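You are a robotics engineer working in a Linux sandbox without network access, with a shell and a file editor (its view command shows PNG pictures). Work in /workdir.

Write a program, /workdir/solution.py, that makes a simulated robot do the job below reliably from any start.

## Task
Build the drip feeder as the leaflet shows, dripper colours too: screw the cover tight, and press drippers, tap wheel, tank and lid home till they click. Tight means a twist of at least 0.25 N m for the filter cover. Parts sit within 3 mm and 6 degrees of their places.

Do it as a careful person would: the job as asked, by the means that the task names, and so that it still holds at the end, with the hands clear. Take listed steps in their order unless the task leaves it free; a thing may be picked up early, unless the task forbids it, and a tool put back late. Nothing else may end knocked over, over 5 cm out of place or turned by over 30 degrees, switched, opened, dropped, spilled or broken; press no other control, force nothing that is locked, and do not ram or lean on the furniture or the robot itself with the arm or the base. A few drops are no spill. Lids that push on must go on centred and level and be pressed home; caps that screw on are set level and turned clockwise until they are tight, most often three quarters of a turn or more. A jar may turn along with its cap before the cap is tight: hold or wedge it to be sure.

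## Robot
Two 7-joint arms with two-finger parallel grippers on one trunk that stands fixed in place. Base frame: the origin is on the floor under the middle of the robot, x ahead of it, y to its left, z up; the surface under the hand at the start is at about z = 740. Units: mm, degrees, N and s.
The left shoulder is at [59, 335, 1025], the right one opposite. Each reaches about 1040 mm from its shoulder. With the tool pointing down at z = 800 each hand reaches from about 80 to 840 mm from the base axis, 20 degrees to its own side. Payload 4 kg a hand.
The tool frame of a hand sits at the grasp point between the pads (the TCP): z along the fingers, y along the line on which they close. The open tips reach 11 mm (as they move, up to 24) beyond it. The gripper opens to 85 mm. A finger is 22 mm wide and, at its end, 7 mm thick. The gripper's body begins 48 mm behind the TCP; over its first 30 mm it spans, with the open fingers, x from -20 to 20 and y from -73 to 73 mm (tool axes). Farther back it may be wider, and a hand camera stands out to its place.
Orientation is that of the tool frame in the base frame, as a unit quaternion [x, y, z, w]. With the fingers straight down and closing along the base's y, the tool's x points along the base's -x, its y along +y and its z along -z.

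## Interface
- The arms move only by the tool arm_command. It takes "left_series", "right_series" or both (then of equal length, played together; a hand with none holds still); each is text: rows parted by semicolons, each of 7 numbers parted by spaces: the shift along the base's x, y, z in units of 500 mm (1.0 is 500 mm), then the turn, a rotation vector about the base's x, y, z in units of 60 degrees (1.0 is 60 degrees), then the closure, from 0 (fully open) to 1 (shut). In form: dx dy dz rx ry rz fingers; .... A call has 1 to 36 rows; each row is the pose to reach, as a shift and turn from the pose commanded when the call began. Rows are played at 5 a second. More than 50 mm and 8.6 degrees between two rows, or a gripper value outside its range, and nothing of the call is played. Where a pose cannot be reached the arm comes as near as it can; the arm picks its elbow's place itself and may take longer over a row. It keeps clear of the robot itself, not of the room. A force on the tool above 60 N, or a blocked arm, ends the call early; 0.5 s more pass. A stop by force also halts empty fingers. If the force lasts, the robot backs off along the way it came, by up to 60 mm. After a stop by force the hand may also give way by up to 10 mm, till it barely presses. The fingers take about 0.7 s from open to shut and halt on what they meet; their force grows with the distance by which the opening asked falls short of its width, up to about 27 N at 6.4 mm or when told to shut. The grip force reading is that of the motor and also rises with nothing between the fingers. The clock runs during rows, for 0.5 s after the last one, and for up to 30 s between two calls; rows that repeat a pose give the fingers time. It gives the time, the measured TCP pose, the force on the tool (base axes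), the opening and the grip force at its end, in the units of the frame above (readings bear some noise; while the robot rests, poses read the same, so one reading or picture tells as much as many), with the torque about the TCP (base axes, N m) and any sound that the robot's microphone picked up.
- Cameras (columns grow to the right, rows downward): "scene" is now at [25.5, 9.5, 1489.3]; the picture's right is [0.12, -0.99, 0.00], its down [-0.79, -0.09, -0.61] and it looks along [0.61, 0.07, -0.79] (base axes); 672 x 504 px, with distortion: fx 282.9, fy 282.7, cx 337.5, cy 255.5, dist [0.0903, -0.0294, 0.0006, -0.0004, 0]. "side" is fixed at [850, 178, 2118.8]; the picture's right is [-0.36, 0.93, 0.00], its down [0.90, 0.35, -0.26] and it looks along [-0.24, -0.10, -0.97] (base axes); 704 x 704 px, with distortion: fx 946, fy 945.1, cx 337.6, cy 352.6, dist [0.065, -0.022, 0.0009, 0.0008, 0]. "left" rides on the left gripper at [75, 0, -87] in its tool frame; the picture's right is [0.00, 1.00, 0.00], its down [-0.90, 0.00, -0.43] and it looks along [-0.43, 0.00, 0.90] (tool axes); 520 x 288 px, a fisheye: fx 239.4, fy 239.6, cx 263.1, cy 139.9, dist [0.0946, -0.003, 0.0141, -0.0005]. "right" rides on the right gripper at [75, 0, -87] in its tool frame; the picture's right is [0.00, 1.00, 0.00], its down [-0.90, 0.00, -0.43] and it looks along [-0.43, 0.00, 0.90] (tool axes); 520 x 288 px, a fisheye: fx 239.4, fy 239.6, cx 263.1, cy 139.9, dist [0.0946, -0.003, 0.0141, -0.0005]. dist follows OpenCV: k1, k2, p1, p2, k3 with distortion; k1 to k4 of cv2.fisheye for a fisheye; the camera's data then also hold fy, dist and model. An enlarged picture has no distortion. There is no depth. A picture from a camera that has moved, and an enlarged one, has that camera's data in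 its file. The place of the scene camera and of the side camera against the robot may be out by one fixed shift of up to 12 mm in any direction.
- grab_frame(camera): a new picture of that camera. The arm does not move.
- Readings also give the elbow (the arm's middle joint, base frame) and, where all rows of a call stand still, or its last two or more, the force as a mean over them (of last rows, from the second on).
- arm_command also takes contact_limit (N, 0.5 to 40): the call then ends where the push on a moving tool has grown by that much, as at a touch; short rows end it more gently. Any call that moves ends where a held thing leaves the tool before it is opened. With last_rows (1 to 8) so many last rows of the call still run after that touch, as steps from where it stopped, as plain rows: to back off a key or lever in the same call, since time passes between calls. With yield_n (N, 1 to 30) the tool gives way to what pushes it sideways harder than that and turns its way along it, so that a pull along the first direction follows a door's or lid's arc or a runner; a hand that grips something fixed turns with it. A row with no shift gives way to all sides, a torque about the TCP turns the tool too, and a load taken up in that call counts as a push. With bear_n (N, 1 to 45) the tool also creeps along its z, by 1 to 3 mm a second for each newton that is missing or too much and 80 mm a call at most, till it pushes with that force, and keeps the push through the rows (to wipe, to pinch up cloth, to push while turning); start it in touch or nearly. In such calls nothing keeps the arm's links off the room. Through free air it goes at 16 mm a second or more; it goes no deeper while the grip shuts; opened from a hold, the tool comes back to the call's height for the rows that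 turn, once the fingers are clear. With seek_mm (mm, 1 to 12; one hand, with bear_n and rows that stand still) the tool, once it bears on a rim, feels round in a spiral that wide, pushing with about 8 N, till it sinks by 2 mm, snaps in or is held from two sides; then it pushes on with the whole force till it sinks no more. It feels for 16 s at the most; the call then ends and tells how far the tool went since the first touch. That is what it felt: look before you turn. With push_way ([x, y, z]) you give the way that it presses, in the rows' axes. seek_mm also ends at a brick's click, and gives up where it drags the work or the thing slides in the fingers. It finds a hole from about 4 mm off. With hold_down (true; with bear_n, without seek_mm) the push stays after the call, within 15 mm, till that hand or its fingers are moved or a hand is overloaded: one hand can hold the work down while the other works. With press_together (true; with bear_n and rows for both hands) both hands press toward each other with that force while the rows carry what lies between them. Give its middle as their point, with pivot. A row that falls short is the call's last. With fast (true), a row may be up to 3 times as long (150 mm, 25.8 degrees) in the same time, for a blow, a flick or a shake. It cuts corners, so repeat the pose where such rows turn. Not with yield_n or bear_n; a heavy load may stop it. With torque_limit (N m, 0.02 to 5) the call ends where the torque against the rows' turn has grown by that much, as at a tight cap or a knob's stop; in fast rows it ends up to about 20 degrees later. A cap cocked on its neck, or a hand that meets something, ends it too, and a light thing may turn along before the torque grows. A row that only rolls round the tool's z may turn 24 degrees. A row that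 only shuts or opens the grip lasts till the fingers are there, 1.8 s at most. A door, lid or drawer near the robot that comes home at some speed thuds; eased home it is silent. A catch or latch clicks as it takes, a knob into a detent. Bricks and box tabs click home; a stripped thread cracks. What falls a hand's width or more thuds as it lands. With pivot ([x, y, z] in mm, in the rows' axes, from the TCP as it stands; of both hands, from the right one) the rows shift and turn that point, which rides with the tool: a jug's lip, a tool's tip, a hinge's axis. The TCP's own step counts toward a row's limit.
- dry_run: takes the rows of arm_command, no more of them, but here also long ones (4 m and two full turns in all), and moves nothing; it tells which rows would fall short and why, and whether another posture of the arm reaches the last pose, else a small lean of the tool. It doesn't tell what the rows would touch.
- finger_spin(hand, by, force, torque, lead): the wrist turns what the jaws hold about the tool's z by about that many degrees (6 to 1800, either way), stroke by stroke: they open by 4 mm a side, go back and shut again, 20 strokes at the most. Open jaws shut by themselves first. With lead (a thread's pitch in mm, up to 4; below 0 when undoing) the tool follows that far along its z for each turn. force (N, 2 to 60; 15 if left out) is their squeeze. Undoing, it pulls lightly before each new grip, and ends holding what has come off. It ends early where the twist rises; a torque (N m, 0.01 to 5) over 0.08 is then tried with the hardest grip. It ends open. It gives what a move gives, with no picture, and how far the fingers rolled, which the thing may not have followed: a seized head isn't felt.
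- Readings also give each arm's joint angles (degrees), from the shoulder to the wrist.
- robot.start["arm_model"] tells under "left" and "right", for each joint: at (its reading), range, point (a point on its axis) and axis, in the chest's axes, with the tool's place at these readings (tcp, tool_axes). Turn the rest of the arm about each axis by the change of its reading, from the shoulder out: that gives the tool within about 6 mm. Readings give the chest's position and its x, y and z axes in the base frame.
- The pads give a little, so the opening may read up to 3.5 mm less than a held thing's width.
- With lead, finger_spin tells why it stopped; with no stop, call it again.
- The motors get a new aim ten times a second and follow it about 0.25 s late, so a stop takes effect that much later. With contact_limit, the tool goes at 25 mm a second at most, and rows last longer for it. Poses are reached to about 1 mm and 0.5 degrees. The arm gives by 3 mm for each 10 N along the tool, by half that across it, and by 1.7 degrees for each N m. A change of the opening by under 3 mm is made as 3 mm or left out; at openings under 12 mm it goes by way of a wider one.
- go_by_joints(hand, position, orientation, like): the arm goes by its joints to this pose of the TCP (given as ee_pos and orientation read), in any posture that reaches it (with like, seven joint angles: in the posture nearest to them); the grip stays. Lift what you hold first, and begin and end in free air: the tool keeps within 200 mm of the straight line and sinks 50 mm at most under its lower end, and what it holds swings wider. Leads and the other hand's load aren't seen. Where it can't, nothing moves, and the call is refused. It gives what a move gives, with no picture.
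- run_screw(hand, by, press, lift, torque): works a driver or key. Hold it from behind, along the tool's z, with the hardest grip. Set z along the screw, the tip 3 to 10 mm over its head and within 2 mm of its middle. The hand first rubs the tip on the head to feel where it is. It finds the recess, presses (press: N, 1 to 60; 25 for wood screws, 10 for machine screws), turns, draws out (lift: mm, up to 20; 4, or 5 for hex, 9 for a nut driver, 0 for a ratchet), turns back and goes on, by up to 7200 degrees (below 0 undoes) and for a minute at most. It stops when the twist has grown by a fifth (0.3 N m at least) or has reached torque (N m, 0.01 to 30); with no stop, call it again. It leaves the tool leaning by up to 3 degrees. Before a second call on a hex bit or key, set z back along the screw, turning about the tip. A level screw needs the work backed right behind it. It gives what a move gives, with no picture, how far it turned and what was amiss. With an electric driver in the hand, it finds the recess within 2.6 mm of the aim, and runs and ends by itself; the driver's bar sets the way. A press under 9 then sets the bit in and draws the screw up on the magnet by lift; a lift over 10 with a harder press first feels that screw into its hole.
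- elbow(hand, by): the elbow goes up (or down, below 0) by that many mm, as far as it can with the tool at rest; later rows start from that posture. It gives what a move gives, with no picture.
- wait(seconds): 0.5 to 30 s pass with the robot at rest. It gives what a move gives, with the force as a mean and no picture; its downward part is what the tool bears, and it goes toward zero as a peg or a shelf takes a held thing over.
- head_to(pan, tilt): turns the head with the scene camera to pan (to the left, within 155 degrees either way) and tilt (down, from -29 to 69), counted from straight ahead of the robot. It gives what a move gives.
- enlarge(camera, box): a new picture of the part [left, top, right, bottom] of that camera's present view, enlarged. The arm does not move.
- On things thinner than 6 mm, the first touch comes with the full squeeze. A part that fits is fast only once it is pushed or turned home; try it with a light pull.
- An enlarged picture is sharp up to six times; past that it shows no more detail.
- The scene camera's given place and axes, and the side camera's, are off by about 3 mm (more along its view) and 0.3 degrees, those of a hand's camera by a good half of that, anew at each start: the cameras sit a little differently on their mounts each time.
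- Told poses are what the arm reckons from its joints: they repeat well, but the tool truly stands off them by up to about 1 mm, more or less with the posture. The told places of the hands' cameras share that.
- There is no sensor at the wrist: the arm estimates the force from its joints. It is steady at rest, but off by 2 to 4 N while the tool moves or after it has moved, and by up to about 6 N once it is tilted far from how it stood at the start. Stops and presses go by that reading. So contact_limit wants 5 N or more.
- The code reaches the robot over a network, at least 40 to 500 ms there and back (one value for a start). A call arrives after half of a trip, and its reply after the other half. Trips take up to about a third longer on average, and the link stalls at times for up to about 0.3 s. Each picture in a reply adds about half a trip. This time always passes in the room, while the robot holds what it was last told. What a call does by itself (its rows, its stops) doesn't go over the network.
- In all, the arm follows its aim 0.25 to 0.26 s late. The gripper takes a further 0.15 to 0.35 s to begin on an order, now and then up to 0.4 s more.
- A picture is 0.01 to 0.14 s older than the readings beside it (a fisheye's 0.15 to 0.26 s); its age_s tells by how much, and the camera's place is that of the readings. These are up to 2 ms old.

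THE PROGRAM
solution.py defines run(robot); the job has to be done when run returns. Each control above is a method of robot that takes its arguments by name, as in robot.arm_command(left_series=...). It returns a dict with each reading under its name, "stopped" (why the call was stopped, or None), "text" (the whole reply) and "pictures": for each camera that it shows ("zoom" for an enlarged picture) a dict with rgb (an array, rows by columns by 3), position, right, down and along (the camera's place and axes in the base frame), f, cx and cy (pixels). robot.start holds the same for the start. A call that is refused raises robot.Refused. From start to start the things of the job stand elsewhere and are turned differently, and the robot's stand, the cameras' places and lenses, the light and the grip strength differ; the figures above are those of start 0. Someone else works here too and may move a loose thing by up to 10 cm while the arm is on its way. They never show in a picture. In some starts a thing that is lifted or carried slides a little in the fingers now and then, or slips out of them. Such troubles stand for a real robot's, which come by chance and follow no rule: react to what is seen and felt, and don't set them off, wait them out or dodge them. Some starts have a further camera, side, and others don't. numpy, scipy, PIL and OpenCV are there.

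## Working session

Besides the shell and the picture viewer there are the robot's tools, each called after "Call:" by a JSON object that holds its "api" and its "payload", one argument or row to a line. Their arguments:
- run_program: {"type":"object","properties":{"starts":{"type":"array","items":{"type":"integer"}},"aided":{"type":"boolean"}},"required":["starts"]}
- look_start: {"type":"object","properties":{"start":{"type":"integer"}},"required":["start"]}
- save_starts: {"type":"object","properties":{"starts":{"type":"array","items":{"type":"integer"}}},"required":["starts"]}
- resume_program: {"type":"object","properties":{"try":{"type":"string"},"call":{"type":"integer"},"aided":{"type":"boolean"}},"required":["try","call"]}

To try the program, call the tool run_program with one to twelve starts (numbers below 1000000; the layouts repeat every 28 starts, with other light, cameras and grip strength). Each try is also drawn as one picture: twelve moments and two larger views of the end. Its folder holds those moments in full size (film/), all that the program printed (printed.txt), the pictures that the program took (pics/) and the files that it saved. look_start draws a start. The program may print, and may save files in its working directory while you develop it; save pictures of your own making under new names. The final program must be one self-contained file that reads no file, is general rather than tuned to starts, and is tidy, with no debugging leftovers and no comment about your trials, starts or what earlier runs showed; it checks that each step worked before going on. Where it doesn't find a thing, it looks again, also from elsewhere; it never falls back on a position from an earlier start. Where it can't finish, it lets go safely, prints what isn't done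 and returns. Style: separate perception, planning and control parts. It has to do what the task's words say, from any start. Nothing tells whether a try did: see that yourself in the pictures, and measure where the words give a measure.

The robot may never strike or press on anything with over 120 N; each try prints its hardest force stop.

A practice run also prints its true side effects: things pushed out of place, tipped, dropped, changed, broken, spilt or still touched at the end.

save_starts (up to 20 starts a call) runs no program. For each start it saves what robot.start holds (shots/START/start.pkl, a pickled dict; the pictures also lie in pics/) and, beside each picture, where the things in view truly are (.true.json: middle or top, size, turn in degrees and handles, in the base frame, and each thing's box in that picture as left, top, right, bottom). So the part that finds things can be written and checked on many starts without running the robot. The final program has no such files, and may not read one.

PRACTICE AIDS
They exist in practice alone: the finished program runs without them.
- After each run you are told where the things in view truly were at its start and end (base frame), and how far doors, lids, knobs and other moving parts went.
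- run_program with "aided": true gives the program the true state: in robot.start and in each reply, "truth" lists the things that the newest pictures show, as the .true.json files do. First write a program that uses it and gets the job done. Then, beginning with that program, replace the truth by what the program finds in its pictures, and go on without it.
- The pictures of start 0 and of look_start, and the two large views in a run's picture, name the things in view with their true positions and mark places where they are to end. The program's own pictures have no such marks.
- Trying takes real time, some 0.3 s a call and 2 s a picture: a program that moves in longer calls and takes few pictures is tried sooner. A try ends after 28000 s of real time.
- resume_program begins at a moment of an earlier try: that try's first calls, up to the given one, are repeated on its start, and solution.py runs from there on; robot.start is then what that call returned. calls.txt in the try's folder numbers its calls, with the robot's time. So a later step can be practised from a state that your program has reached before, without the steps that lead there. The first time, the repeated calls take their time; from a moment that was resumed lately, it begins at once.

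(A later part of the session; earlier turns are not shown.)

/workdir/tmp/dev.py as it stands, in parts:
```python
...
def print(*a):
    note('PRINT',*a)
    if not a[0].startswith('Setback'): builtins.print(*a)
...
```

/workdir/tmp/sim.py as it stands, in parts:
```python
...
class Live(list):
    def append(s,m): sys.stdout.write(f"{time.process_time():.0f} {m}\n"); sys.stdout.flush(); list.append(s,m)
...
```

Call:
{"api": "run_program", "payload": {
  "starts": [228,229,230,231,232,233,234,235,240,241,242,243]
}}

```text
start 228: the program ran to its end; ended at 858 s after 397 calls; force stops 0; side effects: none; picture: runs/036_start228/film.png
truly, at the start (base frame, mm): filter screen middle [532.0, 273.0, 776.0], turned 18.0 degrees; orange seal middle [611.0, 174.0, 756.0], turned -10.0 degrees; filter cover middle [506.0, 361.0, 772.0], turned 123.0 degrees; feed tank middle [710.0, 238.0, 777.0], turned -70.0 degrees; tank lid middle [698.0, 117.0, 763.0], turned 159.0 degrees; tap wheel middle [672.0, -309.0, 757.0], turned 26.0 degrees; red dripper middle [501.0, -356.0, 750.0], turned 64.0 degrees; green dripper middle [505.0, -180.0, 773.0], turned -90.0 degrees; blue dripper middle [590.0, -350.0, 750.0], turned 30.0 degrees; red dripper middle [438.0, -115.0, 750.0], turned 110.0 degrees; blue dripper middle [531.0, -238.0, 760.0], turned 150.0 degrees; green dripper middle [536.0, -290.0, 760.0], turned -14.0 degrees; feeder base middle [557.0, 10.0, 780.0], turned -90.0 degrees; plywood board middle [590.0, 10.0, 755.0], turned -90.0 degrees; straining cloth middle [570.0, -501.0, 760.0], its own corners [[536.0, -445.0, 741.0], [521.0, -545.0, 741.0], [592.0, -580.0, 741.0], [628.0, -405.0, 741.0]], 29% lying open
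truly, at the end (base frame, mm): filter screen middle [592.0, 55.0, 792.0], turned -4.0 degrees; orange seal middle [592.0, 55.0, 819.0], turned -8.0 degrees; filter cover middle [593.0, 55.0, 820.0], turned 8.0 degrees; feed tank middle [593.0, 55.0, 890.0], turned 110.0 degrees; tank lid middle [593.0, 55.0, 954.0], turned 129.0 degrees; tap wheel middle [593.0, -50.0, 797.0], turned 26.0 degrees; red dripper middle [519.0, 110.0, 794.0], turned 140.0 degrees; green dripper middle [519.0, 70.0, 794.0], turned -112.0 degrees; blue dripper middle [519.0, 30.0, 794.0], turned -168.0 degrees; red dripper middle [519.0, -10.0, 794.0], turned -160.0 degrees; blue dripper middle [519.0, -50.0, 794.0], turned -166.0 degrees; green dripper middle [519.0, -90.0, 794.0], turned -165.0 degrees; straining cloth middle [570.0, -501.0, 760.0], its own corners [[536.0, -445.0, 741.0], [521.0, -545.0, 741.0], [592.0, -580.0, 741.0], [628.0, -405.0, 741.0]], 29% lying open
The drip feeder is built.

start 229: the program ran to its end; ended at 866 s after 418 calls; force stops 0; side effects: none; picture: runs/036_start229/film.png
truly, at the start (base frame, mm): filter screen middle [483.0, 232.0, 754.0], turned -89.0 degrees; orange seal middle [661.0, 106.0, 756.0], turned -77.0 degrees; filter cover middle [590.0, 190.0, 774.0], turned -90.0 degrees; feed tank middle [827.0, 194.0, 767.0], turned 95.0 degrees; tank lid middle [725.0, 85.0, 763.0], turned -90.0 degrees; tap wheel middle [686.0, -397.0, 757.0], turned -123.0 degrees; red dripper middle [649.0, -356.0, 760.0], turned -1.0 degrees; green dripper middle [478.0, -137.0, 750.0], turned -33.0 degrees; blue dripper middle [490.0, -210.0, 750.0], turned -21.0 degrees; red dripper middle [586.0, -325.0, 760.0],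 turned -26.0 degrees; blue dripper middle [537.0, -480.0, 750.0], turned -145.0 degrees; green dripper middle [592.0, -410.0, 760.0], turned 78.0 degrees; straining cloth middle [620.0, -601.0, 760.0], its own corners [[586.0, -545.0, 741.0], [571.0, -645.0, 741.0], [642.0, -680.0, 741.0], [678.0, -505.0, 741.0]], 29% lying open; feeder base middle [607.0, -90.0, 780.0], turned -90.0 degrees; plywood board middle [640.0, -90.0, 755.0], turned -90.0 degrees; drip feeder leaflet middle [892.0, -157.0, 873.0], turned -90.0 degrees
truly, at the end (base frame, mm): filter screen middle [642.0, -44.0, 792.0], turned -72.0 degrees; orange seal middle [641.0, -44.0, 819.0], turned -77.0 degrees; filter cover middle [643.0, -45.0, 820.0], turned -77.0 degrees; feed tank middle [643.0, -45.0, 890.0], turned 9.0 degrees; tank lid middle [643.0, -45.0, 954.0], turned -92.0 degrees; tap wheel middle [643.0, -150.0, 797.0], turned -102.0 degrees; red dripper middle [569.0, 10.0, 794.0], turned 135.0 degrees; green dripper middle [569.0, -30.0, 794.0], turned 118.0 degrees; blue dripper middle [569.0, -70.0, 794.0], turned 81.0 degrees; red dripper middle [569.0, -110.0, 794.0], turned -109.0 degrees; blue dripper middle [569.0, -150.0, 794.0], turned -69.0 degrees; green dripper middle [569.0, -190.0, 794.0], turned -82.0 degrees; straining cloth middle [620.0, -601.0, 760.0], its own corners [[586.0, -545.0, 741.0], [571.0, -645.0, 741.0], [642.0, -680.0, 741.0], [678.0, -505.0, 741.0]], 29% lying open
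The drip feeder is built.

start 230: the program ran to its end; ended at 948 s after 432 calls; force stops 0; side effects: none; picture: runs/036_start230/film.png
truly, at the start (base frame, mm): filter screen middle [441.0, 285.0, 766.0], turned 175.0 degrees; orange seal middle [596.0, 189.0, 756.0], turned -177.0 degrees; filter cover middle [559.0, 388.0, 764.0], turned 124.0 degrees; feed tank middle [765.0, 413.0, 767.0], turned -151.0 degrees; tank lid middle [699.0, 202.0, 763.0], turned -114.0 degrees; tap wheel middle [634.0, -289.0, 757.0], turned 88.0 degrees; red dripper middle [438.0, -362.0, 750.0], turned -162.0 degrees; green dripper middle [516.0, -147.0, 760.0], turned 96.0 degrees; blue dripper middle [571.0, -138.0, 761.0], turned 113.0 degrees; red dripper middle [534.0, -424.0, 750.0], turned -118.0 degrees; blue dripper middle [416.0, -72.0, 750.0], turned 11.0 degrees; green dripper middle [595.0, -299.0, 760.0], turned -37.0 degrees; feeder base middle [557.0, 10.0, 780.0], turned -90.0 degrees; plywood board middle [590.0, 10.0, 755.0], turned -90.0 degrees; straining cloth middle [570.0, -501.0, 760.0], its own corners [[536.0, -445.0, 741.0], [521.0, -545.0, 741.0], [592.0, -580.0, 741.0], [628.0, -405.0, 741.0]], 29% lying open
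truly, at the end (base frame, mm): filter screen middle [593.0, 55.0, 792.0], turned 174.0 degrees; orange seal middle [593.0, 56.0, 819.0], turned 175.0 degrees; filter cover middle [593.0, 55.0, 820.0], turned 49.0 degrees; feed tank middle [593.0, 55.0, 890.0], turned -143.0 degrees; tank lid middle [593.0, 55.0, 954.0], turned -133.0 degrees; tap wheel middle [593.0, -50.0, 797.0], turned 78.0 degrees; red dripper middle [519.0, 110.0, 794.0], turned 179.0 degrees; green dripper middle [519.0, -90.0, 794.0], turned -65.0 degrees; blue dripper middle [519.0, -50.0, 794.0], turned -5.0 degrees; red dripper middle [519.0, -10.0, 794.0], turned 105.0 degrees; blue dripper middle [519.0, 30.0, 794.0], turned -169.0 degrees; green dripper middle [519.0, 70.0, 794.0], turned -64.0 degrees; straining cloth middle [570.0, -501.0, 760.0], its own corners [[538.0, -448.0, 741.0], [521.0, -545.0, 741.0], [592.0, -580.0, 741.0], [628.0, -405.0, 741.0]], 29% lying open
Setback: the filter screen is not where it was.
The drip feeder is built.

start 231: the program ran to its end; ended at 813 s after 409 calls; force stops 0; side effects: none; picture: runs/036_start231/film.png
truly, at the start (base frame, mm): filter screen middle [555.0, 95.0, 776.0], turned -90.0 degrees; orange seal middle [761.0, -115.0, 756.0], turned 65.0 degrees; filter cover middle [554.0, 278.0, 770.0], turned 131.0 degrees; feed tank middle [751.0, 85.0, 777.0], turned -78.0 degrees; tank lid middle [763.0, 31.0, 763.0], turned -72.0 degrees; tap wheel middle [776.0, -318.0, 754.0], turned -97.0 degrees; red dripper middle [491.0, -139.0, 750.0], turned 77.0 degrees; green dripper middle [584.0, -475.0, 750.0], turned 165.0 degrees; blue dripper middle [639.0, -478.0, 750.0], turned 30.0 degrees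; red dripper middle [457.0, -175.0, 750.0], turned 6.0 degrees; blue dripper middle [586.0, -308.0, 760.0], turned -26.0 degrees; green dripper middle [509.0, -466.0, 750.0], turned 176.0 degrees; feeder base middle [607.0, -90.0, 780.0], turned -90.0 degrees; plywood board middle [640.0, -90.0, 755.0], turned -90.0 degrees
truly, at the end (base frame, mm): filter screen middle [643.0, -45.0, 792.0], turned -90.0 degrees; orange seal middle [643.0, -45.0, 819.0], turned 65.0 degrees; filter cover middle [643.0, -45.0, 820.0], turned 81.0 degrees; feed tank middle [643.0, -45.0, 890.0], turned -76.0 degrees; tank lid middle [643.0, -45.0, 954.0], turned -92.0 degrees; tap wheel middle [643.0, -150.0, 797.0], turned -25.0 degrees; red dripper middle [569.0, -110.0, 794.0], turned 175.0 degrees; green dripper middle [568.0, -190.0, 794.0], turned -99.0 degrees; blue dripper middle [569.0, -70.0, 794.0], turned 149.0 degrees; red dripper middle [569.0, 10.0, 794.0], turned -7.0 degrees; blue dripper middle [569.0, -150.0, 794.0], turned -108.0 degrees; green dripper middle [569.0, -30.0, 794.0], turned 179.0 degrees; straining cloth middle [620.0, -601.0, 760.0], its own corners [[586.0, -545.0, 741.0], [571.0, -645.0, 741.0], [642.0, -680.0, 741.0], [678.0, -505.0, 741.0]], 29% lying open
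Setback: the right arm was stopped in row 1 (right hand): the held thing left the tool; the commanded pose is now the measured one.
The drip feeder is built.

start 232: the program ran to its end; ended at 898 s after 407 calls; force stops 0; side effects: none; picture: runs/036_start232/film.png
truly, at the start (base frame, mm): filter screen middle [501.0, 369.0, 766.0], turned -170.0 degrees; orange seal middle [610.0, 226.0, 756.0], turned -179.0 degrees; filter cover middle [492.0, 298.0, 774.0], turned 171.0 degrees; feed tank middle [678.0, 171.0, 777.0], turned -101.0 degrees; tank lid middle [685.0, 118.0, 763.0], turned 66.0 degrees; tap wheel middle [666.0, -278.0, 757.0], turned -134.0 degrees; red dripper middle [540.0, -248.0, 760.0], turned -3.0 degrees; green dripper middle [481.0, -357.0, 750.0], turned 114.0 degrees; blue dripper middle [538.0, -170.0, 760.0], turned 25.0 degrees; red dripper middle [537.0, -376.0, 750.0], turned 11.0 degrees; blue dripper middle [538.0, -290.0, 760.0], turned -34.0 degrees; green dripper middle [576.0, -401.0, 750.0], turned 83.0 degrees; feeder base middle [557.0, 10.0, 780.0], turned -90.0 degrees; plywood board middle [590.0, 10.0, 755.0], turned -90.0 degrees
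truly, at the end (base frame, mm): filter screen middle [590.0, 57.0, 792.0], turned 131.0 degrees; orange seal middle [590.0, 57.0, 819.0], turned -175.0 degrees; filter cover middle [590.0, 57.0, 820.0], turned 175.0 degrees; feed tank middle [590.0, 57.0, 890.0], turned -116.0 degrees; tank lid middle [590.0, 57.0, 954.0], turned 46.0 degrees; tap wheel middle [592.0, -48.0, 797.0], turned -133.0 degrees; red dripper middle [517.0, -10.0, 794.0], turned -116.0 degrees; green dripper middle [516.0, 70.0, 794.0], turned 172.0 degrees; blue dripper middle [518.0, -50.0, 794.0], turned -91.0 degrees; red dripper middle [515.0, 110.0, 794.0], turned -178.0 degrees; blue dripper middle [517.0, 30.0, 794.0], turned 139.0 degrees; green dripper middle [519.0, -90.0, 794.0], turned -2.0 degrees; straining cloth middle [570.0, -501.0, 760.0], its own corners [[536.0, -445.0, 741.0], [521.0, -545.0, 741.0], [592.0, -580.0, 741.0], [628.0, -405.0, 741.0]], 29% lying open
The drip feeder is built.

start 233: the program ran to its end; ended at 740 s after 364 calls; force stops 0; side effects: none; picture: runs/036_start233/film.png
truly, at the start (base frame, mm): filter screen middle [474.0, 301.0, 776.0], turned 60.0 degrees; orange seal middle [706.0, 229.0, 756.0], turned 178.0 degrees; filter cover middle [558.0, 329.0, 774.0], turned 54.0 degrees; feed tank middle [671.0, 410.0, 767.0], turned -2.0 degrees; tank lid middle [706.0, -18.0, 763.0], turned 130.0 degrees; tap wheel middle [640.0, -306.0, 757.0], turned -114.0 degrees; red dripper middle [343.0, -45.0, 751.0], turned -14.0 degrees; green dripper middle [428.0, -124.0, 750.0], turned 3.0 degrees; blue dripper middle [548.0, -153.0, 760.0], turned -6.0 degrees; red dripper middle [621.0, -372.0, 751.0],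 turned 149.0 degrees; blue dripper middle [599.0, -290.0, 760.0], turned -42.0 degrees; green dripper middle [503.0, -354.0, 750.0], turned 3.0 degrees; feeder base middle [557.0, 10.0, 780.0], turned -90.0 degrees; plywood board middle [590.0, 10.0, 755.0], turned -90.0 degrees; drip feeder leaflet middle [860.0, 10.0, 873.0], turned -90.0 degrees
truly, at the end (base frame, mm): filter screen middle [591.0, 55.0, 792.0], turned 50.0 degrees; orange seal middle [592.0, 55.0, 819.0], turned 168.0 degrees; filter cover middle [592.0, 55.0, 820.0], turned -13.0 degrees; feed tank middle [592.0, 55.0, 890.0], turned -86.0 degrees; tank lid middle [592.0, 55.0, 954.0], turned 111.0 degrees; tap wheel middle [592.0, -50.0, 797.0], turned -105.0 degrees; red dripper middle [518.0, 110.0, 794.0], turned -49.0 degrees; green dripper middle [518.0, 70.0, 794.0], turned 91.0 degrees; blue dripper middle [518.0, 30.0, 794.0], turned -115.0 degrees; red dripper middle [518.0, -10.0, 794.0], turned 168.0 degrees; blue dripper middle [518.0, -50.0, 794.0], turned -67.0 degrees; green dripper middle [518.0, -90.0, 794.0], turned 172.0 degrees; straining cloth middle [570.0, -501.0, 760.0], its own corners [[536.0, -445.0, 741.0], [521.0, -545.0, 741.0], [592.0, -580.0, 741.0], [628.0, -405.0, 741.0]], 29% lying open
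The drip feeder is built.

start 234: the program ran to its end; ended at 801 s after 378 calls; force stops 0; side effects: none; picture: runs/036_start234/film.png
truly, at the start (base frame, mm): filter screen middle [505.0, 95.0, 776.0], turned -90.0 degrees; orange seal middle [705.0, -137.0, 756.0], turned 47.0 degrees; filter cover middle [499.0, 281.0, 769.0], turned 128.0 degrees; feed tank middle [748.0, 212.0, 771.0], turned 72.0 degrees; tank lid middle [701.0, 84.0, 763.0], turned 84.0 degrees; tap wheel middle [719.0, -347.0, 757.0], turned -50.0 degrees; red dripper middle [417.0, -175.0, 750.0], turned 2.0 degrees; green dripper middle [525.0, -251.0, 760.0], turned 73.0 degrees; blue dripper middle [565.0, -280.0, 773.0], turned -90.0 degrees; red dripper middle [434.0, -215.0, 750.0], turned 91.0 degrees; blue dripper middle [597.0, -386.0, 760.0], turned -18.0 degrees; green dripper middle [580.0, -450.0, 750.0], turned 120.0 degrees; feeder base middle [557.0, -90.0, 780.0], turned -90.0 degrees; plywood board middle [590.0, -90.0, 755.0], turned -90.0 degrees
truly, at the end (base frame, mm): filter screen middle [593.0, -44.0, 792.0], turned -104.0 degrees; orange seal middle [593.0, -44.0, 819.0], turned 47.0 degrees; filter cover middle [593.0, -45.0, 820.0], turned 130.0 degrees; feed tank middle [593.0, -45.0, 890.0], turned 142.0 degrees; tank lid middle [593.0, -45.0, 954.0], turned 65.0 degrees; tap wheel middle [593.0, -150.0, 797.0], turned -30.0 degrees; red dripper middle [519.0, 11.0, 794.0], turned 50.0 degrees; green dripper middle [519.0, -189.0, 794.0], turned -150.0 degrees; blue dripper middle [519.0, -69.0, 794.0], turned -40.0 degrees; red dripper middle [519.0, -109.0, 794.0], turned 166.0 degrees; blue dripper middle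 [519.0, -149.0, 794.0], turned -47.0 degrees; green dripper middle [519.0, -29.0, 794.0], turned 138.0 degrees; straining cloth middle [570.0, -601.0, 760.0], its own corners [[536.0, -545.0, 741.0], [521.0, -645.0, 741.0], [592.0, -680.0, 741.0], [628.0, -505.0, 741.0]], 29% lying open
The drip feeder is built.

start 235: the program ran to its end; ended at 890 s after 413 calls; force stops 0; side effects: none; picture: runs/036_start235/film.png
truly, at the start (base frame, mm): filter screen middle [443.0, 308.0, 766.0], turned -123.0 degrees; orange seal middle [681.0, 63.0, 756.0], turned -135.0 degrees; filter cover middle [540.0, 290.0, 774.0], turned -90.0 degrees; feed tank middle [603.0, 336.0, 777.0], turned 152.0 degrees; tank lid middle [709.0, 149.0, 763.0], turned -118.0 degrees; tap wheel middle [675.0, -289.0, 757.0], turned 19.0 degrees; red dripper middle [571.0, -364.0, 750.0], turned -130.0 degrees; green dripper middle [499.0, -356.0, 750.0], turned 112.0 degrees; blue dripper middle [439.0, -35.0, 750.0], turned -106.0 degrees; red dripper middle [557.0, -149.0, 760.0], turned 140.0 degrees; blue dripper middle [442.0, -82.0, 750.0], turned 82.0 degrees; green dripper middle [572.0, -317.0, 760.0], turned 66.0 degrees; feeder base middle [557.0, 10.0, 780.0], turned -90.0 degrees; plywood board middle [590.0, 10.0, 755.0], turned -90.0 degrees
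truly, at the end (base frame, mm): filter screen middle [593.0, 55.0, 792.0], turned -132.0 degrees; orange seal middle [593.0, 55.0, 819.0], turned -126.0 degrees; filter cover middle [593.0, 55.0, 820.0], turned -144.0 degrees; feed tank middle [593.0, 55.0, 890.0], turned 106.0 degrees; tank lid middle [593.0, 55.0, 954.0], turned -147.0 degrees; tap wheel middle [593.0, -50.0, 797.0], turned 81.0 degrees; red dripper middle [519.0, 110.0, 794.0], turned -170.0 degrees; green dripper middle [519.0, 70.0, 794.0], turned -179.0 degrees; blue dripper middle [519.0, 30.0, 794.0], turned -106.0 degrees; red dripper middle [519.0, -10.0, 794.0], turned -144.0 degrees; blue dripper middle [519.0, -50.0, 794.0], turned 78.0 degrees; green dripper middle [519.0, -90.0, 794.0], turned 168.0 degrees; straining cloth middle [570.0, -501.0, 760.0], its own corners [[536.0, -445.0, 741.0], [521.0, -545.0, 741.0], [592.0, -580.0, 741.0], [628.0, -405.0, 741.0]], 29% lying open
The drip feeder is built.

start 240: the program ran to its end; ended at 842 s after 406 calls; force stops 0; side effects: none; picture: runs/036_start240/film.png
truly, at the start (base frame, mm): filter screen middle [505.0, 295.0, 776.0], turned -90.0 degrees; orange seal middle [727.0, 36.0, 752.0], turned 65.0 degrees; filter cover middle [435.0, 400.0, 770.0], turned 175.0 degrees; feed tank middle [696.0, 482.0, 772.0], turned 44.0 degrees; tank lid middle [707.0, 127.0, 763.0], turned -109.0 degrees; tap wheel middle [710.0, -127.0, 757.0], turned 73.0 degrees; red dripper middle [532.0, -280.0, 750.0], turned -65.0 degrees; green dripper middle [600.0, -175.0, 760.0], turned -32.0 degrees; blue dripper middle [565.0, -80.0, 773.0], turned -90.0 degrees; red dripper middle [537.0, -196.0, 760.0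], turned -28.0 degrees; blue dripper middle [579.0, -220.0, 760.0], turned 115.0 degrees; green dripper middle [470.0, -260.0, 750.0], turned 115.0 degrees; feeder base middle [557.0, 110.0, 780.0], turned -90.0 degrees; plywood board middle [590.0, 110.0, 755.0], turned -90.0 degrees
truly, at the end (base frame, mm): filter screen middle [593.0, 156.0, 792.0], turned -91.0 degrees; orange seal middle [593.0, 156.0, 819.0], turned 129.0 degrees; filter cover middle [592.0, 155.0, 820.0], turned -166.0 degrees; feed tank middle [592.0, 155.0, 890.0], turned -139.0 degrees; tank lid middle [592.0, 155.0, 954.0], turned -99.0 degrees; tap wheel middle [593.0, 50.0, 797.0], turned 84.0 degrees; red dripper middle [518.0, 210.0, 794.0], turned 60.0 degrees; green dripper middle [519.0, 10.0, 794.0], turned 147.0 degrees; blue dripper middle [518.0, 130.0, 794.0], turned -60.0 degrees; red dripper middle [518.0, 90.0, 794.0], turned 112.0 degrees; blue dripper middle [519.0, 50.0, 794.0], turned -104.0 degrees; green dripper middle [518.0, 170.0, 794.0], turned 179.0 degrees; straining cloth middle [570.0, -401.0, 760.0], its own corners [[536.0, -345.0, 741.0], [521.0, -445.0, 741.0], [592.0, -480.0, 741.0], [628.0, -305.0, 741.0]], 29% lying open
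Setback: the feed tank is not where it was.
The drip feeder is built.

start 241: the program ran to its end; ended at 915 s after 420 calls; force stops 0; side effects: none; picture: runs/036_start241/film.png
truly, at the start (base frame, mm): filter screen middle [505.0, 245.0, 776.0], turned -90.0 degrees; orange seal middle [673.0, 57.0, 756.0], turned 22.0 degrees; filter cover middle [539.0, 412.0, 772.0], turned 96.0 degrees; feed tank middle [644.0, 427.0, 774.0], turned 100.0 degrees; tank lid middle [699.0, 252.0, 763.0], turned -149.0 degrees; tap wheel middle [714.0, -257.0, 757.0], turned -49.0 degrees; red dripper middle [538.0, -167.0, 760.0], turned -35.0 degrees; green dripper middle [438.0, -308.0, 750.0], turned 36.0 degrees; blue dripper middle [551.0, -327.0, 750.0], turned -84.0 degrees; red dripper middle [515.0, -304.0, 750.0], turned 155.0 degrees; blue dripper middle [427.0, -13.0, 750.0], turned -123.0 degrees; green dripper middle [561.0, -266.0, 760.0], turned 64.0 degrees; feeder base middle [557.0, 60.0, 780.0], turned -90.0 degrees; plywood board middle [590.0, 60.0, 755.0], turned -90.0 degrees
truly, at the end (base frame, mm): filter screen middle [594.0, 105.0, 792.0], turned -60.0 degrees; orange seal middle [594.0, 105.0, 819.0], turned 41.0 degrees; filter cover middle [593.0, 105.0, 820.0], turned 20.0 degrees; feed tank middle [593.0, 105.0, 890.0], turned -140.0 degrees; tank lid middle [593.0, 105.0, 954.0], turned 171.0 degrees; tap wheel middle [593.0, 0.0, 797.0], turned -18.0 degrees; red dripper middle [519.0, 41.0, 794.0], turned 163.0 degrees; green dripper middle [519.0, 121.0, 794.0], turned 161.0 degrees; blue dripper middle [519.0, 1.0, 794.0], turned -59.0 degrees; red dripper middle [519.0, 161.0, 794.0], turned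 158.0 degrees; blue dripper middle [519.0, 81.0, 794.0], turned -120.0 degrees; green dripper middle [519.0, -39.0, 794.0], turned -158.0 degrees; straining cloth middle [570.0, -451.0, 760.0], its own corners [[536.0, -395.0, 741.0], [521.0, -495.0, 741.0], [592.0, -530.0, 741.0], [628.0, -355.0, 741.0]], 29% lying open
Setback: the left hand finds no clear way.
The drip feeder is built.

start 242: the program ran to its end; ended at 855 s after 407 calls; force stops 0; side effects: none; picture: runs/036_start242/film.png
truly, at the start (base frame, mm): filter screen middle [516.0, 334.0, 776.0], turned -103.0 degrees; orange seal middle [715.0, -34.0, 756.0], turned 161.0 degrees; filter cover middle [430.0, 291.0, 769.0], turned 166.0 degrees; feed tank middle [651.0, 509.0, 767.0], turned -98.0 degrees; tank lid middle [710.0, 47.0, 763.0], turned -166.0 degrees; tap wheel middle [654.0, -329.0, 757.0], turned 16.0 degrees; red dripper middle [565.0, -235.0, 773.0], turned -90.0 degrees; green dripper middle [489.0, -384.0, 750.0], turned -93.0 degrees; blue dripper middle [435.0, -54.0, 750.0], turned -115.0 degrees; red dripper middle [533.0, -366.0, 750.0], turned -32.0 degrees; blue dripper middle [562.0, -323.0, 760.0], turned 107.0 degrees; green dripper middle [539.0, -195.0, 760.0], turned -25.0 degrees; feeder base middle [557.0, 10.0, 780.0], turned -90.0 degrees; plywood board middle [590.0, 10.0, 755.0], turned -90.0 degrees; straining cloth middle [570.0, -501.0, 760.0], its own corners [[536.0, -445.0, 741.0], [521.0, -545.0, 741.0], [592.0, -580.0, 741.0], [628.0, -405.0, 741.0]], 29% lying open; drip feeder leaflet middle [863.0, 24.0, 873.0], turned -90.0 degrees
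truly, at the end (base frame, mm): filter screen middle [593.0, 55.0, 792.0], turned -102.0 degrees; orange seal middle [592.0, 56.0, 819.0], turned -178.0 degrees; filter cover middle [593.0, 55.0, 820.0], turned 99.0 degrees; feed tank middle [593.0, 55.0, 890.0], turned 84.0 degrees; tank lid middle [593.0, 55.0, 954.0], turned -176.0 degrees; tap wheel middle [593.0, -50.0, 797.0], turned 17.0 degrees; red dripper middle [519.0, 110.0, 794.0], turned -49.0 degrees; green dripper middle [519.0, 70.0, 794.0], turned -131.0 degrees; blue dripper middle [519.0, -50.0, 794.0], turned -35.0 degrees; red dripper middle [519.0, -10.0, 794.0], turned -120.0 degrees; blue dripper middle [519.0, 30.0, 794.0], turned 164.0 degrees; green dripper middle [519.0, -90.0, 794.0], turned 163.0 degrees; straining cloth middle [570.0, -501.0, 760.0], its own corners [[536.0, -445.0, 741.0], [521.0, -545.0, 741.0], [592.0, -580.0, 741.0], [628.0, -405.0, 741.0]], 29% lying open
The drip feeder is built.

start 243: the program ran to its end; ended at 768 s after 392 calls; force stops 0; side effects: none; picture: runs/036_start243/film.png
truly, at the start (base frame, mm): filter screen middle [555.0, 245.0, 776.0], turned -90.0 degrees; orange seal middle [739.0, 79.0, 756.0], turned -40.0 degrees; filter cover middle [519.0, 374.0, 774.0], turned 77.0 degrees; feed tank middle [808.0, 359.0, 767.0], turned -8.0 degrees; tank lid middle [738.0, 197.0, 763.0], turned 54.0 degrees; tap wheel middle [753.0, -205.0, 757.0], turned 174.0 degrees; red dripper middle [479.0, -62.0, 750.0], turned -97.0 degrees; green dripper middle [637.0, -302.0, 750.0], turned -119.0 degrees; blue dripper middle [581.0, -235.0, 760.0], turned -166.0 degrees; red dripper middle [588.0, -314.0, 750.0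], turned -54.0 degrees; blue dripper middle [572.0, -99.0, 760.0], turned 84.0 degrees; green dripper middle [508.0, -312.0, 750.0], turned -4.0 degrees; feeder base middle [607.0, 60.0, 780.0], turned -90.0 degrees; plywood board middle [640.0, 60.0, 755.0], turned -90.0 degrees
truly, at the end (base frame, mm): filter screen middle [642.0, 106.0, 792.0], turned -60.0 degrees; orange seal middle [641.0, 105.0, 819.0], turned -29.0 degrees; filter cover middle [642.0, 106.0, 820.0], turned 53.0 degrees; feed tank middle [642.0, 106.0, 890.0], turned 34.0 degrees; tank lid middle [643.0, 106.0, 954.0], turned 57.0 degrees; tap wheel middle [643.0, 1.0, 797.0], turned -175.0 degrees; red dripper middle [568.0, 161.0, 794.0], turned 179.0 degrees; green dripper middle [569.0, -39.0, 794.0], turned -46.0 degrees; blue dripper middle [569.0, 1.0, 794.0], turned -45.0 degrees; red dripper middle [569.0, 41.0, 794.0], turned 27.0 degrees; blue dripper middle [569.0, 81.0, 794.0], turned -160.0 degrees; green dripper middle [568.0, 121.0, 794.0], turned 59.0 degrees; straining cloth middle [620.0, -451.0, 760.0], its own corners [[586.0, -395.0, 741.0], [571.0, -495.0, 741.0], [642.0, -530.0, 741.0], [678.0, -355.0, 741.0]], 29% lying open
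The drip feeder is built.
```

```bash
cd /workdir && ls runs/036_start231; awk '{print $4}' runs/036_start231/calls.txt | uniq -c | awk '{n+=$1; printf "%s%s(%d) ", $1, substr($2,1,3), n}'; echo; cat runs/036_start231/printed.txt; ls runs/036_start231/pics | wc -l; ls runs/036_start231/pics | sed -n 1,400p | grep png | tr '\n' ' '
```

```text
calls.txt
film
film.png
pics
printed.txt
solution.py
1dry(1) 1arm(2) 1dry(3) 1arm(4) 1dry(5) 1arm(6) 1enl(7) 1dry(8) 1arm(9) 1dry(10) 1arm(11) 1dry(12) 1arm(13) 1enl(14) 1hea(15) 1gra(16) 8enl(24) 1dry(25) 1arm(26) 1enl(27) 1dry(28) 1arm(29) 1dry(30) 1arm(31) 1enl(32) 5arm(37) 1dry(38) 1arm(39) 3enl(42) 1arm(43) 3enl(46) 7arm(53) 1dry(54) 1arm(55) 1enl(56) 5arm(61) 1dry(62) 1arm(63) 1dry(64) 1arm(65) 3enl(68) 1arm(69) 3enl(72) 7arm(79) 1dry(80) 1arm(81) 1enl(82) 5arm(87) 1dry(88) 1arm(89) 3enl(92) 1arm(93) 3enl(96) 7arm(103) 1dry(104) 1arm(105) 1enl(106) 5arm(111) 1dry(112) 1arm(113) 3enl(116) 1arm(117) 3enl(120) 7arm(127) 1dry(128) 1arm(129) 1enl(130) 5arm(135) 1dry(136) 4arm(140) 1enl(141) 1dry(142) 1arm(143) 1dry(144) 1arm(145) 1enl(146) 5arm(151) 1dry(152) 1arm(153) 3enl(156) 1arm(157) 3enl(160) 7arm(167) 1dry(168) 1arm(169) 1dry(170) 1arm(171) 1enl(172) 5arm(177) 1dry(178) 4arm(182) 1enl(183) 1dry(184) 1arm(185) 1enl(186) 5arm(191) 1dry(192) 1arm(193) 1dry(194) 1arm(195) 3enl(198) 1arm(199) 3enl(202) 7arm(209) 1dry(210) 1arm(211) 1enl(212) 5arm(217) 1dry(218) 1arm(219) 3enl(222) 1arm(223) 3enl(226) 6arm(232) 1dry(233) 1arm(234) 1enl(235) 5arm(240) 1dry(241) 1arm(242) 3enl(245) 1arm(246) 3enl(249) 4arm(253) 1dry(254) 1arm(255) 3enl(258) 1dry(259) 1arm(260) 1enl(261) 5arm(266) 1enl(267) 1dry(268) 4arm(272) 1enl(273) 1dry(274) 1arm(275) 8enl(283) 1dry(284) 1arm(285) 1enl(286) 5arm(291) 1dry(292) 1arm(293) 4enl(297) 1arm(298) 4enl(302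) 4arm(306) 1dry(307) 1arm(308) 3enl(311) 1dry(312) 1arm(313) 1enl(314) 5arm(319) 1dry(320) 1arm(321) 3enl(324) 1arm(325) 3enl(328) 4arm(332) 1dry(333) 1arm(334) 3enl(337) 1dry(338) 1arm(339) 2enl(341) 1arm(342) 5fin(347) 1arm(348) 1dry(349) 1arm(350) 3enl(353) 1dry(354) 1arm(355) 1dry(356) 1arm(357) 1enl(358) 5arm(363) 1dry(364) 1arm(365) 1dry(366) 1arm(367) 3enl(370) 1arm(371) 3enl(374) 9arm(383) 1dry(384) 1arm(385) 1enl(386) 5arm(391) 1dry(392) 1arm(393) 3enl(396) 1arm(397) 3enl(400) 7arm(407) 1dry(408) 1arm(409) 
Setback: the right arm was stopped in row 1 (right hand): the held thing left the tool; the commanded pose is now the measured one.
The drip feeder is built.
262
000_left.png 000_right.png 000_scene.png 000_side.png 009_zoom.png 018_zoom.png 020_scene.png 021_zoom.png 022_zoom.png 023_zoom.png 024_zoom.png 025_zoom.png 026_zoom.png 027_zoom.png 028_zoom.png 032_zoom.png 039_zoom.png 049_zoom.png 050_zoom.png 051_zoom.png 053_zoom.png 054_zoom.png 055_zoom.png 068_zoom.png 081_zoom.png 082_zoom.png 083_zoom.png 085_zoom.png 086_zoom.png 087_zoom.png 100_zoom.png 109_zoom.png 110_zoom.png 111_zoom.png 114_zoom.png 115_zoom.png 116_zoom.png 128_zoom.png 137_zoom.png 138_zoom.png 139_zoom.png 141_zoom.png 142_zoom.png 143_zoom.png 155_zoom.png 167_zoom.png 173_zoom.png 182_zoom.png 183_zoom.png 184_zoom.png 186_zoom.png 187_zoom.png 188_zoom.png 202_zoom.png 214_zoom.png 217_zoom.png 228_zoom.png 229_zoom.png 230_zoom.png 233_zoom.png 234_zoom.png 235_zoom.png 246_zoom.png 254_zoom.png 255_zoom.png 256_zoom.png 258_zoom.png 259_zoom.png 260_zoom.png 271_zoom.png 279_zoom.png 280_zoom.png 281_zoom.png 283_zoom.png 284_zoom.png 285_zoom.png 293_zoom.png 294_zoom.png 295_zoom.png 298_zoom.png 304_zoom.png 311_zoom.png 314_zoom.png 315_zoom.png 316_zoom.png 317_zoom.png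 318_zoom.png 319_zoom.png 320_zoom.png 321_zoom.png 325_zoom.png 333_zoom.png 334_zoom.png 335_zoom.png 336_zoom.png 338_zoom.png 339_zoom.png 340_zoom.png 341_zoom.png 349_zoom.png 350_zoom.png 351_zoom.png 354_zoom.png 362_zoom.png 363_zoom.png 364_zoom.png 367_zoom.png 368_zoom.png 369_zoom.png 376_zoom.png 377_zoom.png 378_zoom.png 381_zoom.png 382_zoom.png 395_zoom.png 396_zoom.png 397_zoom.png 402_zoom.png 413_zoom.png 414_zoom.png 415_zoom.png 417_zoom.png 418_zoom.png 419_zoom.png 432_zoom.png 440_zoom.png 441_zoom.png 442_zoom.png 444_zoom.png 445_zoom.png 446_zoom.png 
```

View /workdir/runs/036_start231/film.png

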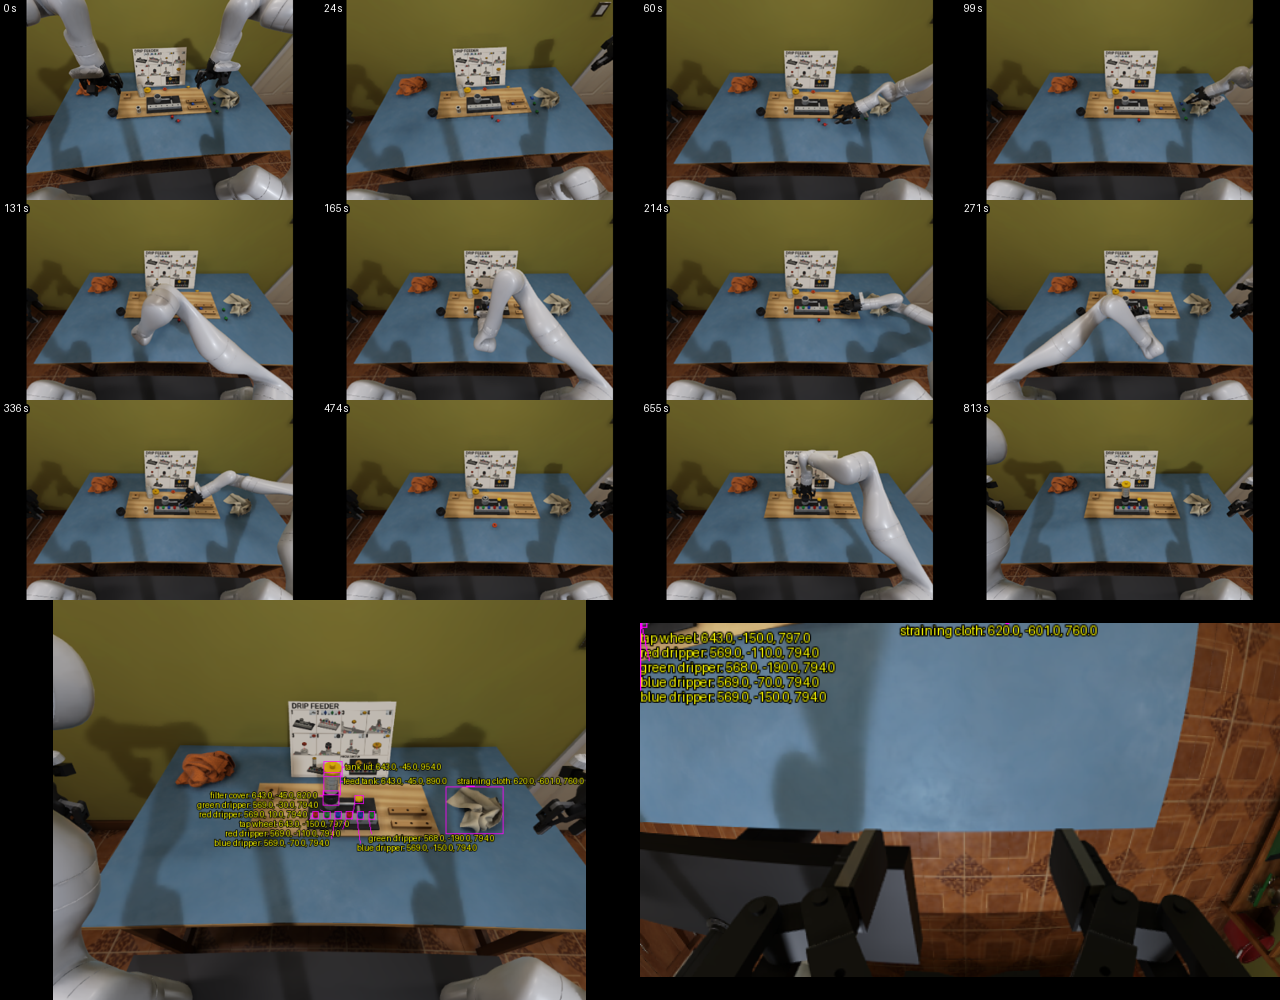

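```bash
cd /workdir && sed -n 259,276p runs/036_start231/calls.txt | tr '\n' ';'; echo; for s in 230 240 241; do echo $s; awk '{print $4}' runs/036_start$s/calls.txt | uniq -c | awk '{n+=$1; if($1==8&&$2=="enlarge")printf "survey ends at %d; ", n}'; echo; done
python3 - <<'E'
import cv2,numpy as np,glob,json
def before_surveys(run):
    fs=sorted(glob.glob(f'runs/{run}/pics/*_zoom.png')); return fs
ims=[cv2.resize(cv2.imread(f'runs/036_start231/pics/{n}_zoom.png'),(400,400)) for n in (298,304,311)]
row2=[]
for s in (230,240):
    calls=[l.split()[3] for l in open(f'runs/036_start{s}/calls.txt')]
    fs=before_surveys(f'036_start{s}'); k=0; idx=[]
    for i,c in enumerate(calls):
        if c=='enlarge':
            if calls[i:i+8]==['enlarge']*8 and i>30: idx.append(k)
            k+=1
    print(s,[fs[j-1] for j in idx])
    row2+=[cv2.resize(cv2.imread(fs[j-1]),(400,400)) for j in idx[:1]]
cv2.imwrite('tmp/a.png',np.vstack([np.hstack(ims),np.hstack(row2+[np.zeros((400,400,3),np.uint8)])]))
E
```

```text
259 428.9 s dry_run;260 432.3 s arm_command;261 432.3 s enlarge;262 434.5 s arm_command;263 435.7 s arm_command;264 437.6 s arm_command;265 439.9 s arm_command;266 440.8 s arm_command;267 440.8 s enlarge;268 442.4 s dry_run;269 449.1 s arm_command;270 451.0 s arm_command;271 452.6 s arm_command;272 454.4 s arm_command;273 454.4 s enlarge;274 455.8 s dry_run;275 460.5 s arm_command;276 460.6 s enlarge;
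230
survey ends at 24; survey ends at 280; 
240
survey ends at 24; survey ends at 351; 
241
survey ends at 24; survey ends at 134; 
230 ['runs/036_start230/pics/309_zoom.png']
240 ['runs/036_start240/pics/386_zoom.png']
```

View /workdir/tmp/a.png

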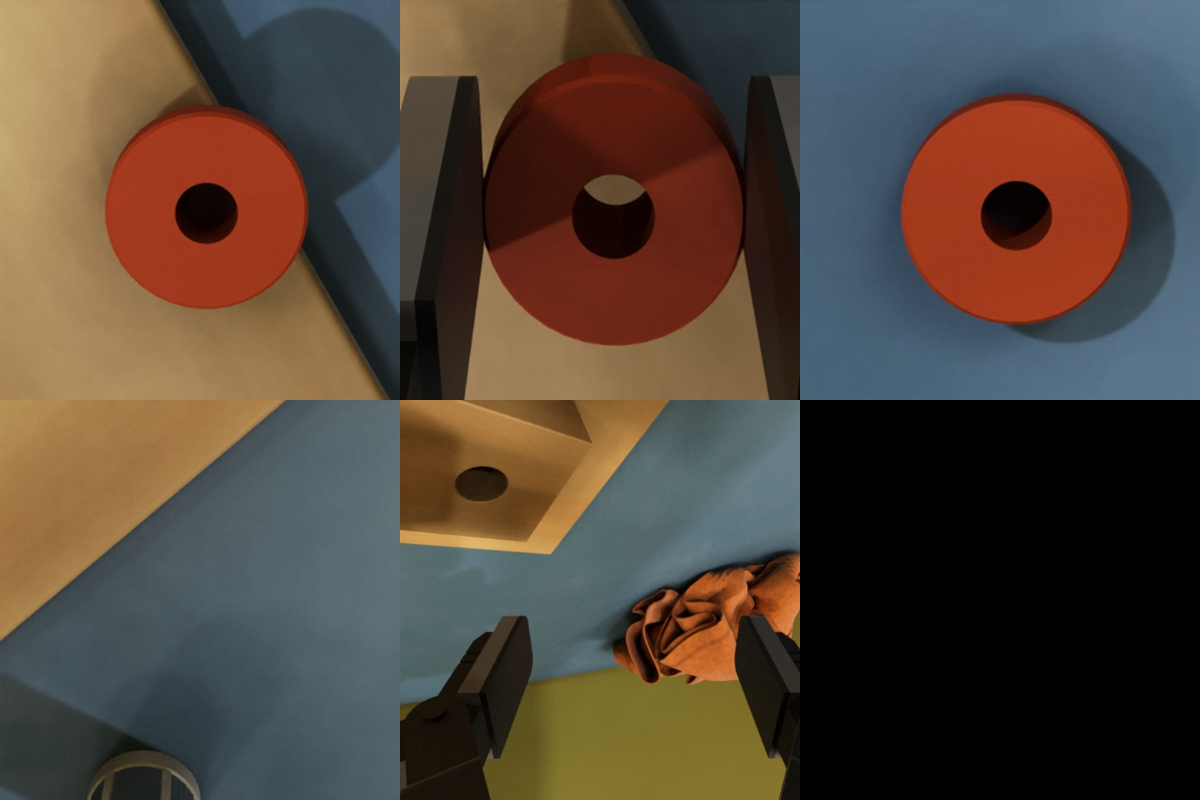

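```bash
cd /workdir && cmp solution.py old/final_v5.py && echo same; grep -n -i -E "debug|trial|truth|todo|open\(|imwrite|pickle|earlier|practice|start [0-9]" solution.py; grep -n "print(" solution.py; python3 -m pyflakes solution.py; wc -l solution.py
```

```text
same
2600:                print(f"Setback: {trouble}.")
2608:                print(f"While clearing the hands: {trouble}.")
2609:        print(self.report())
2613 solution.py
python3.13: No module named pyflakes
```

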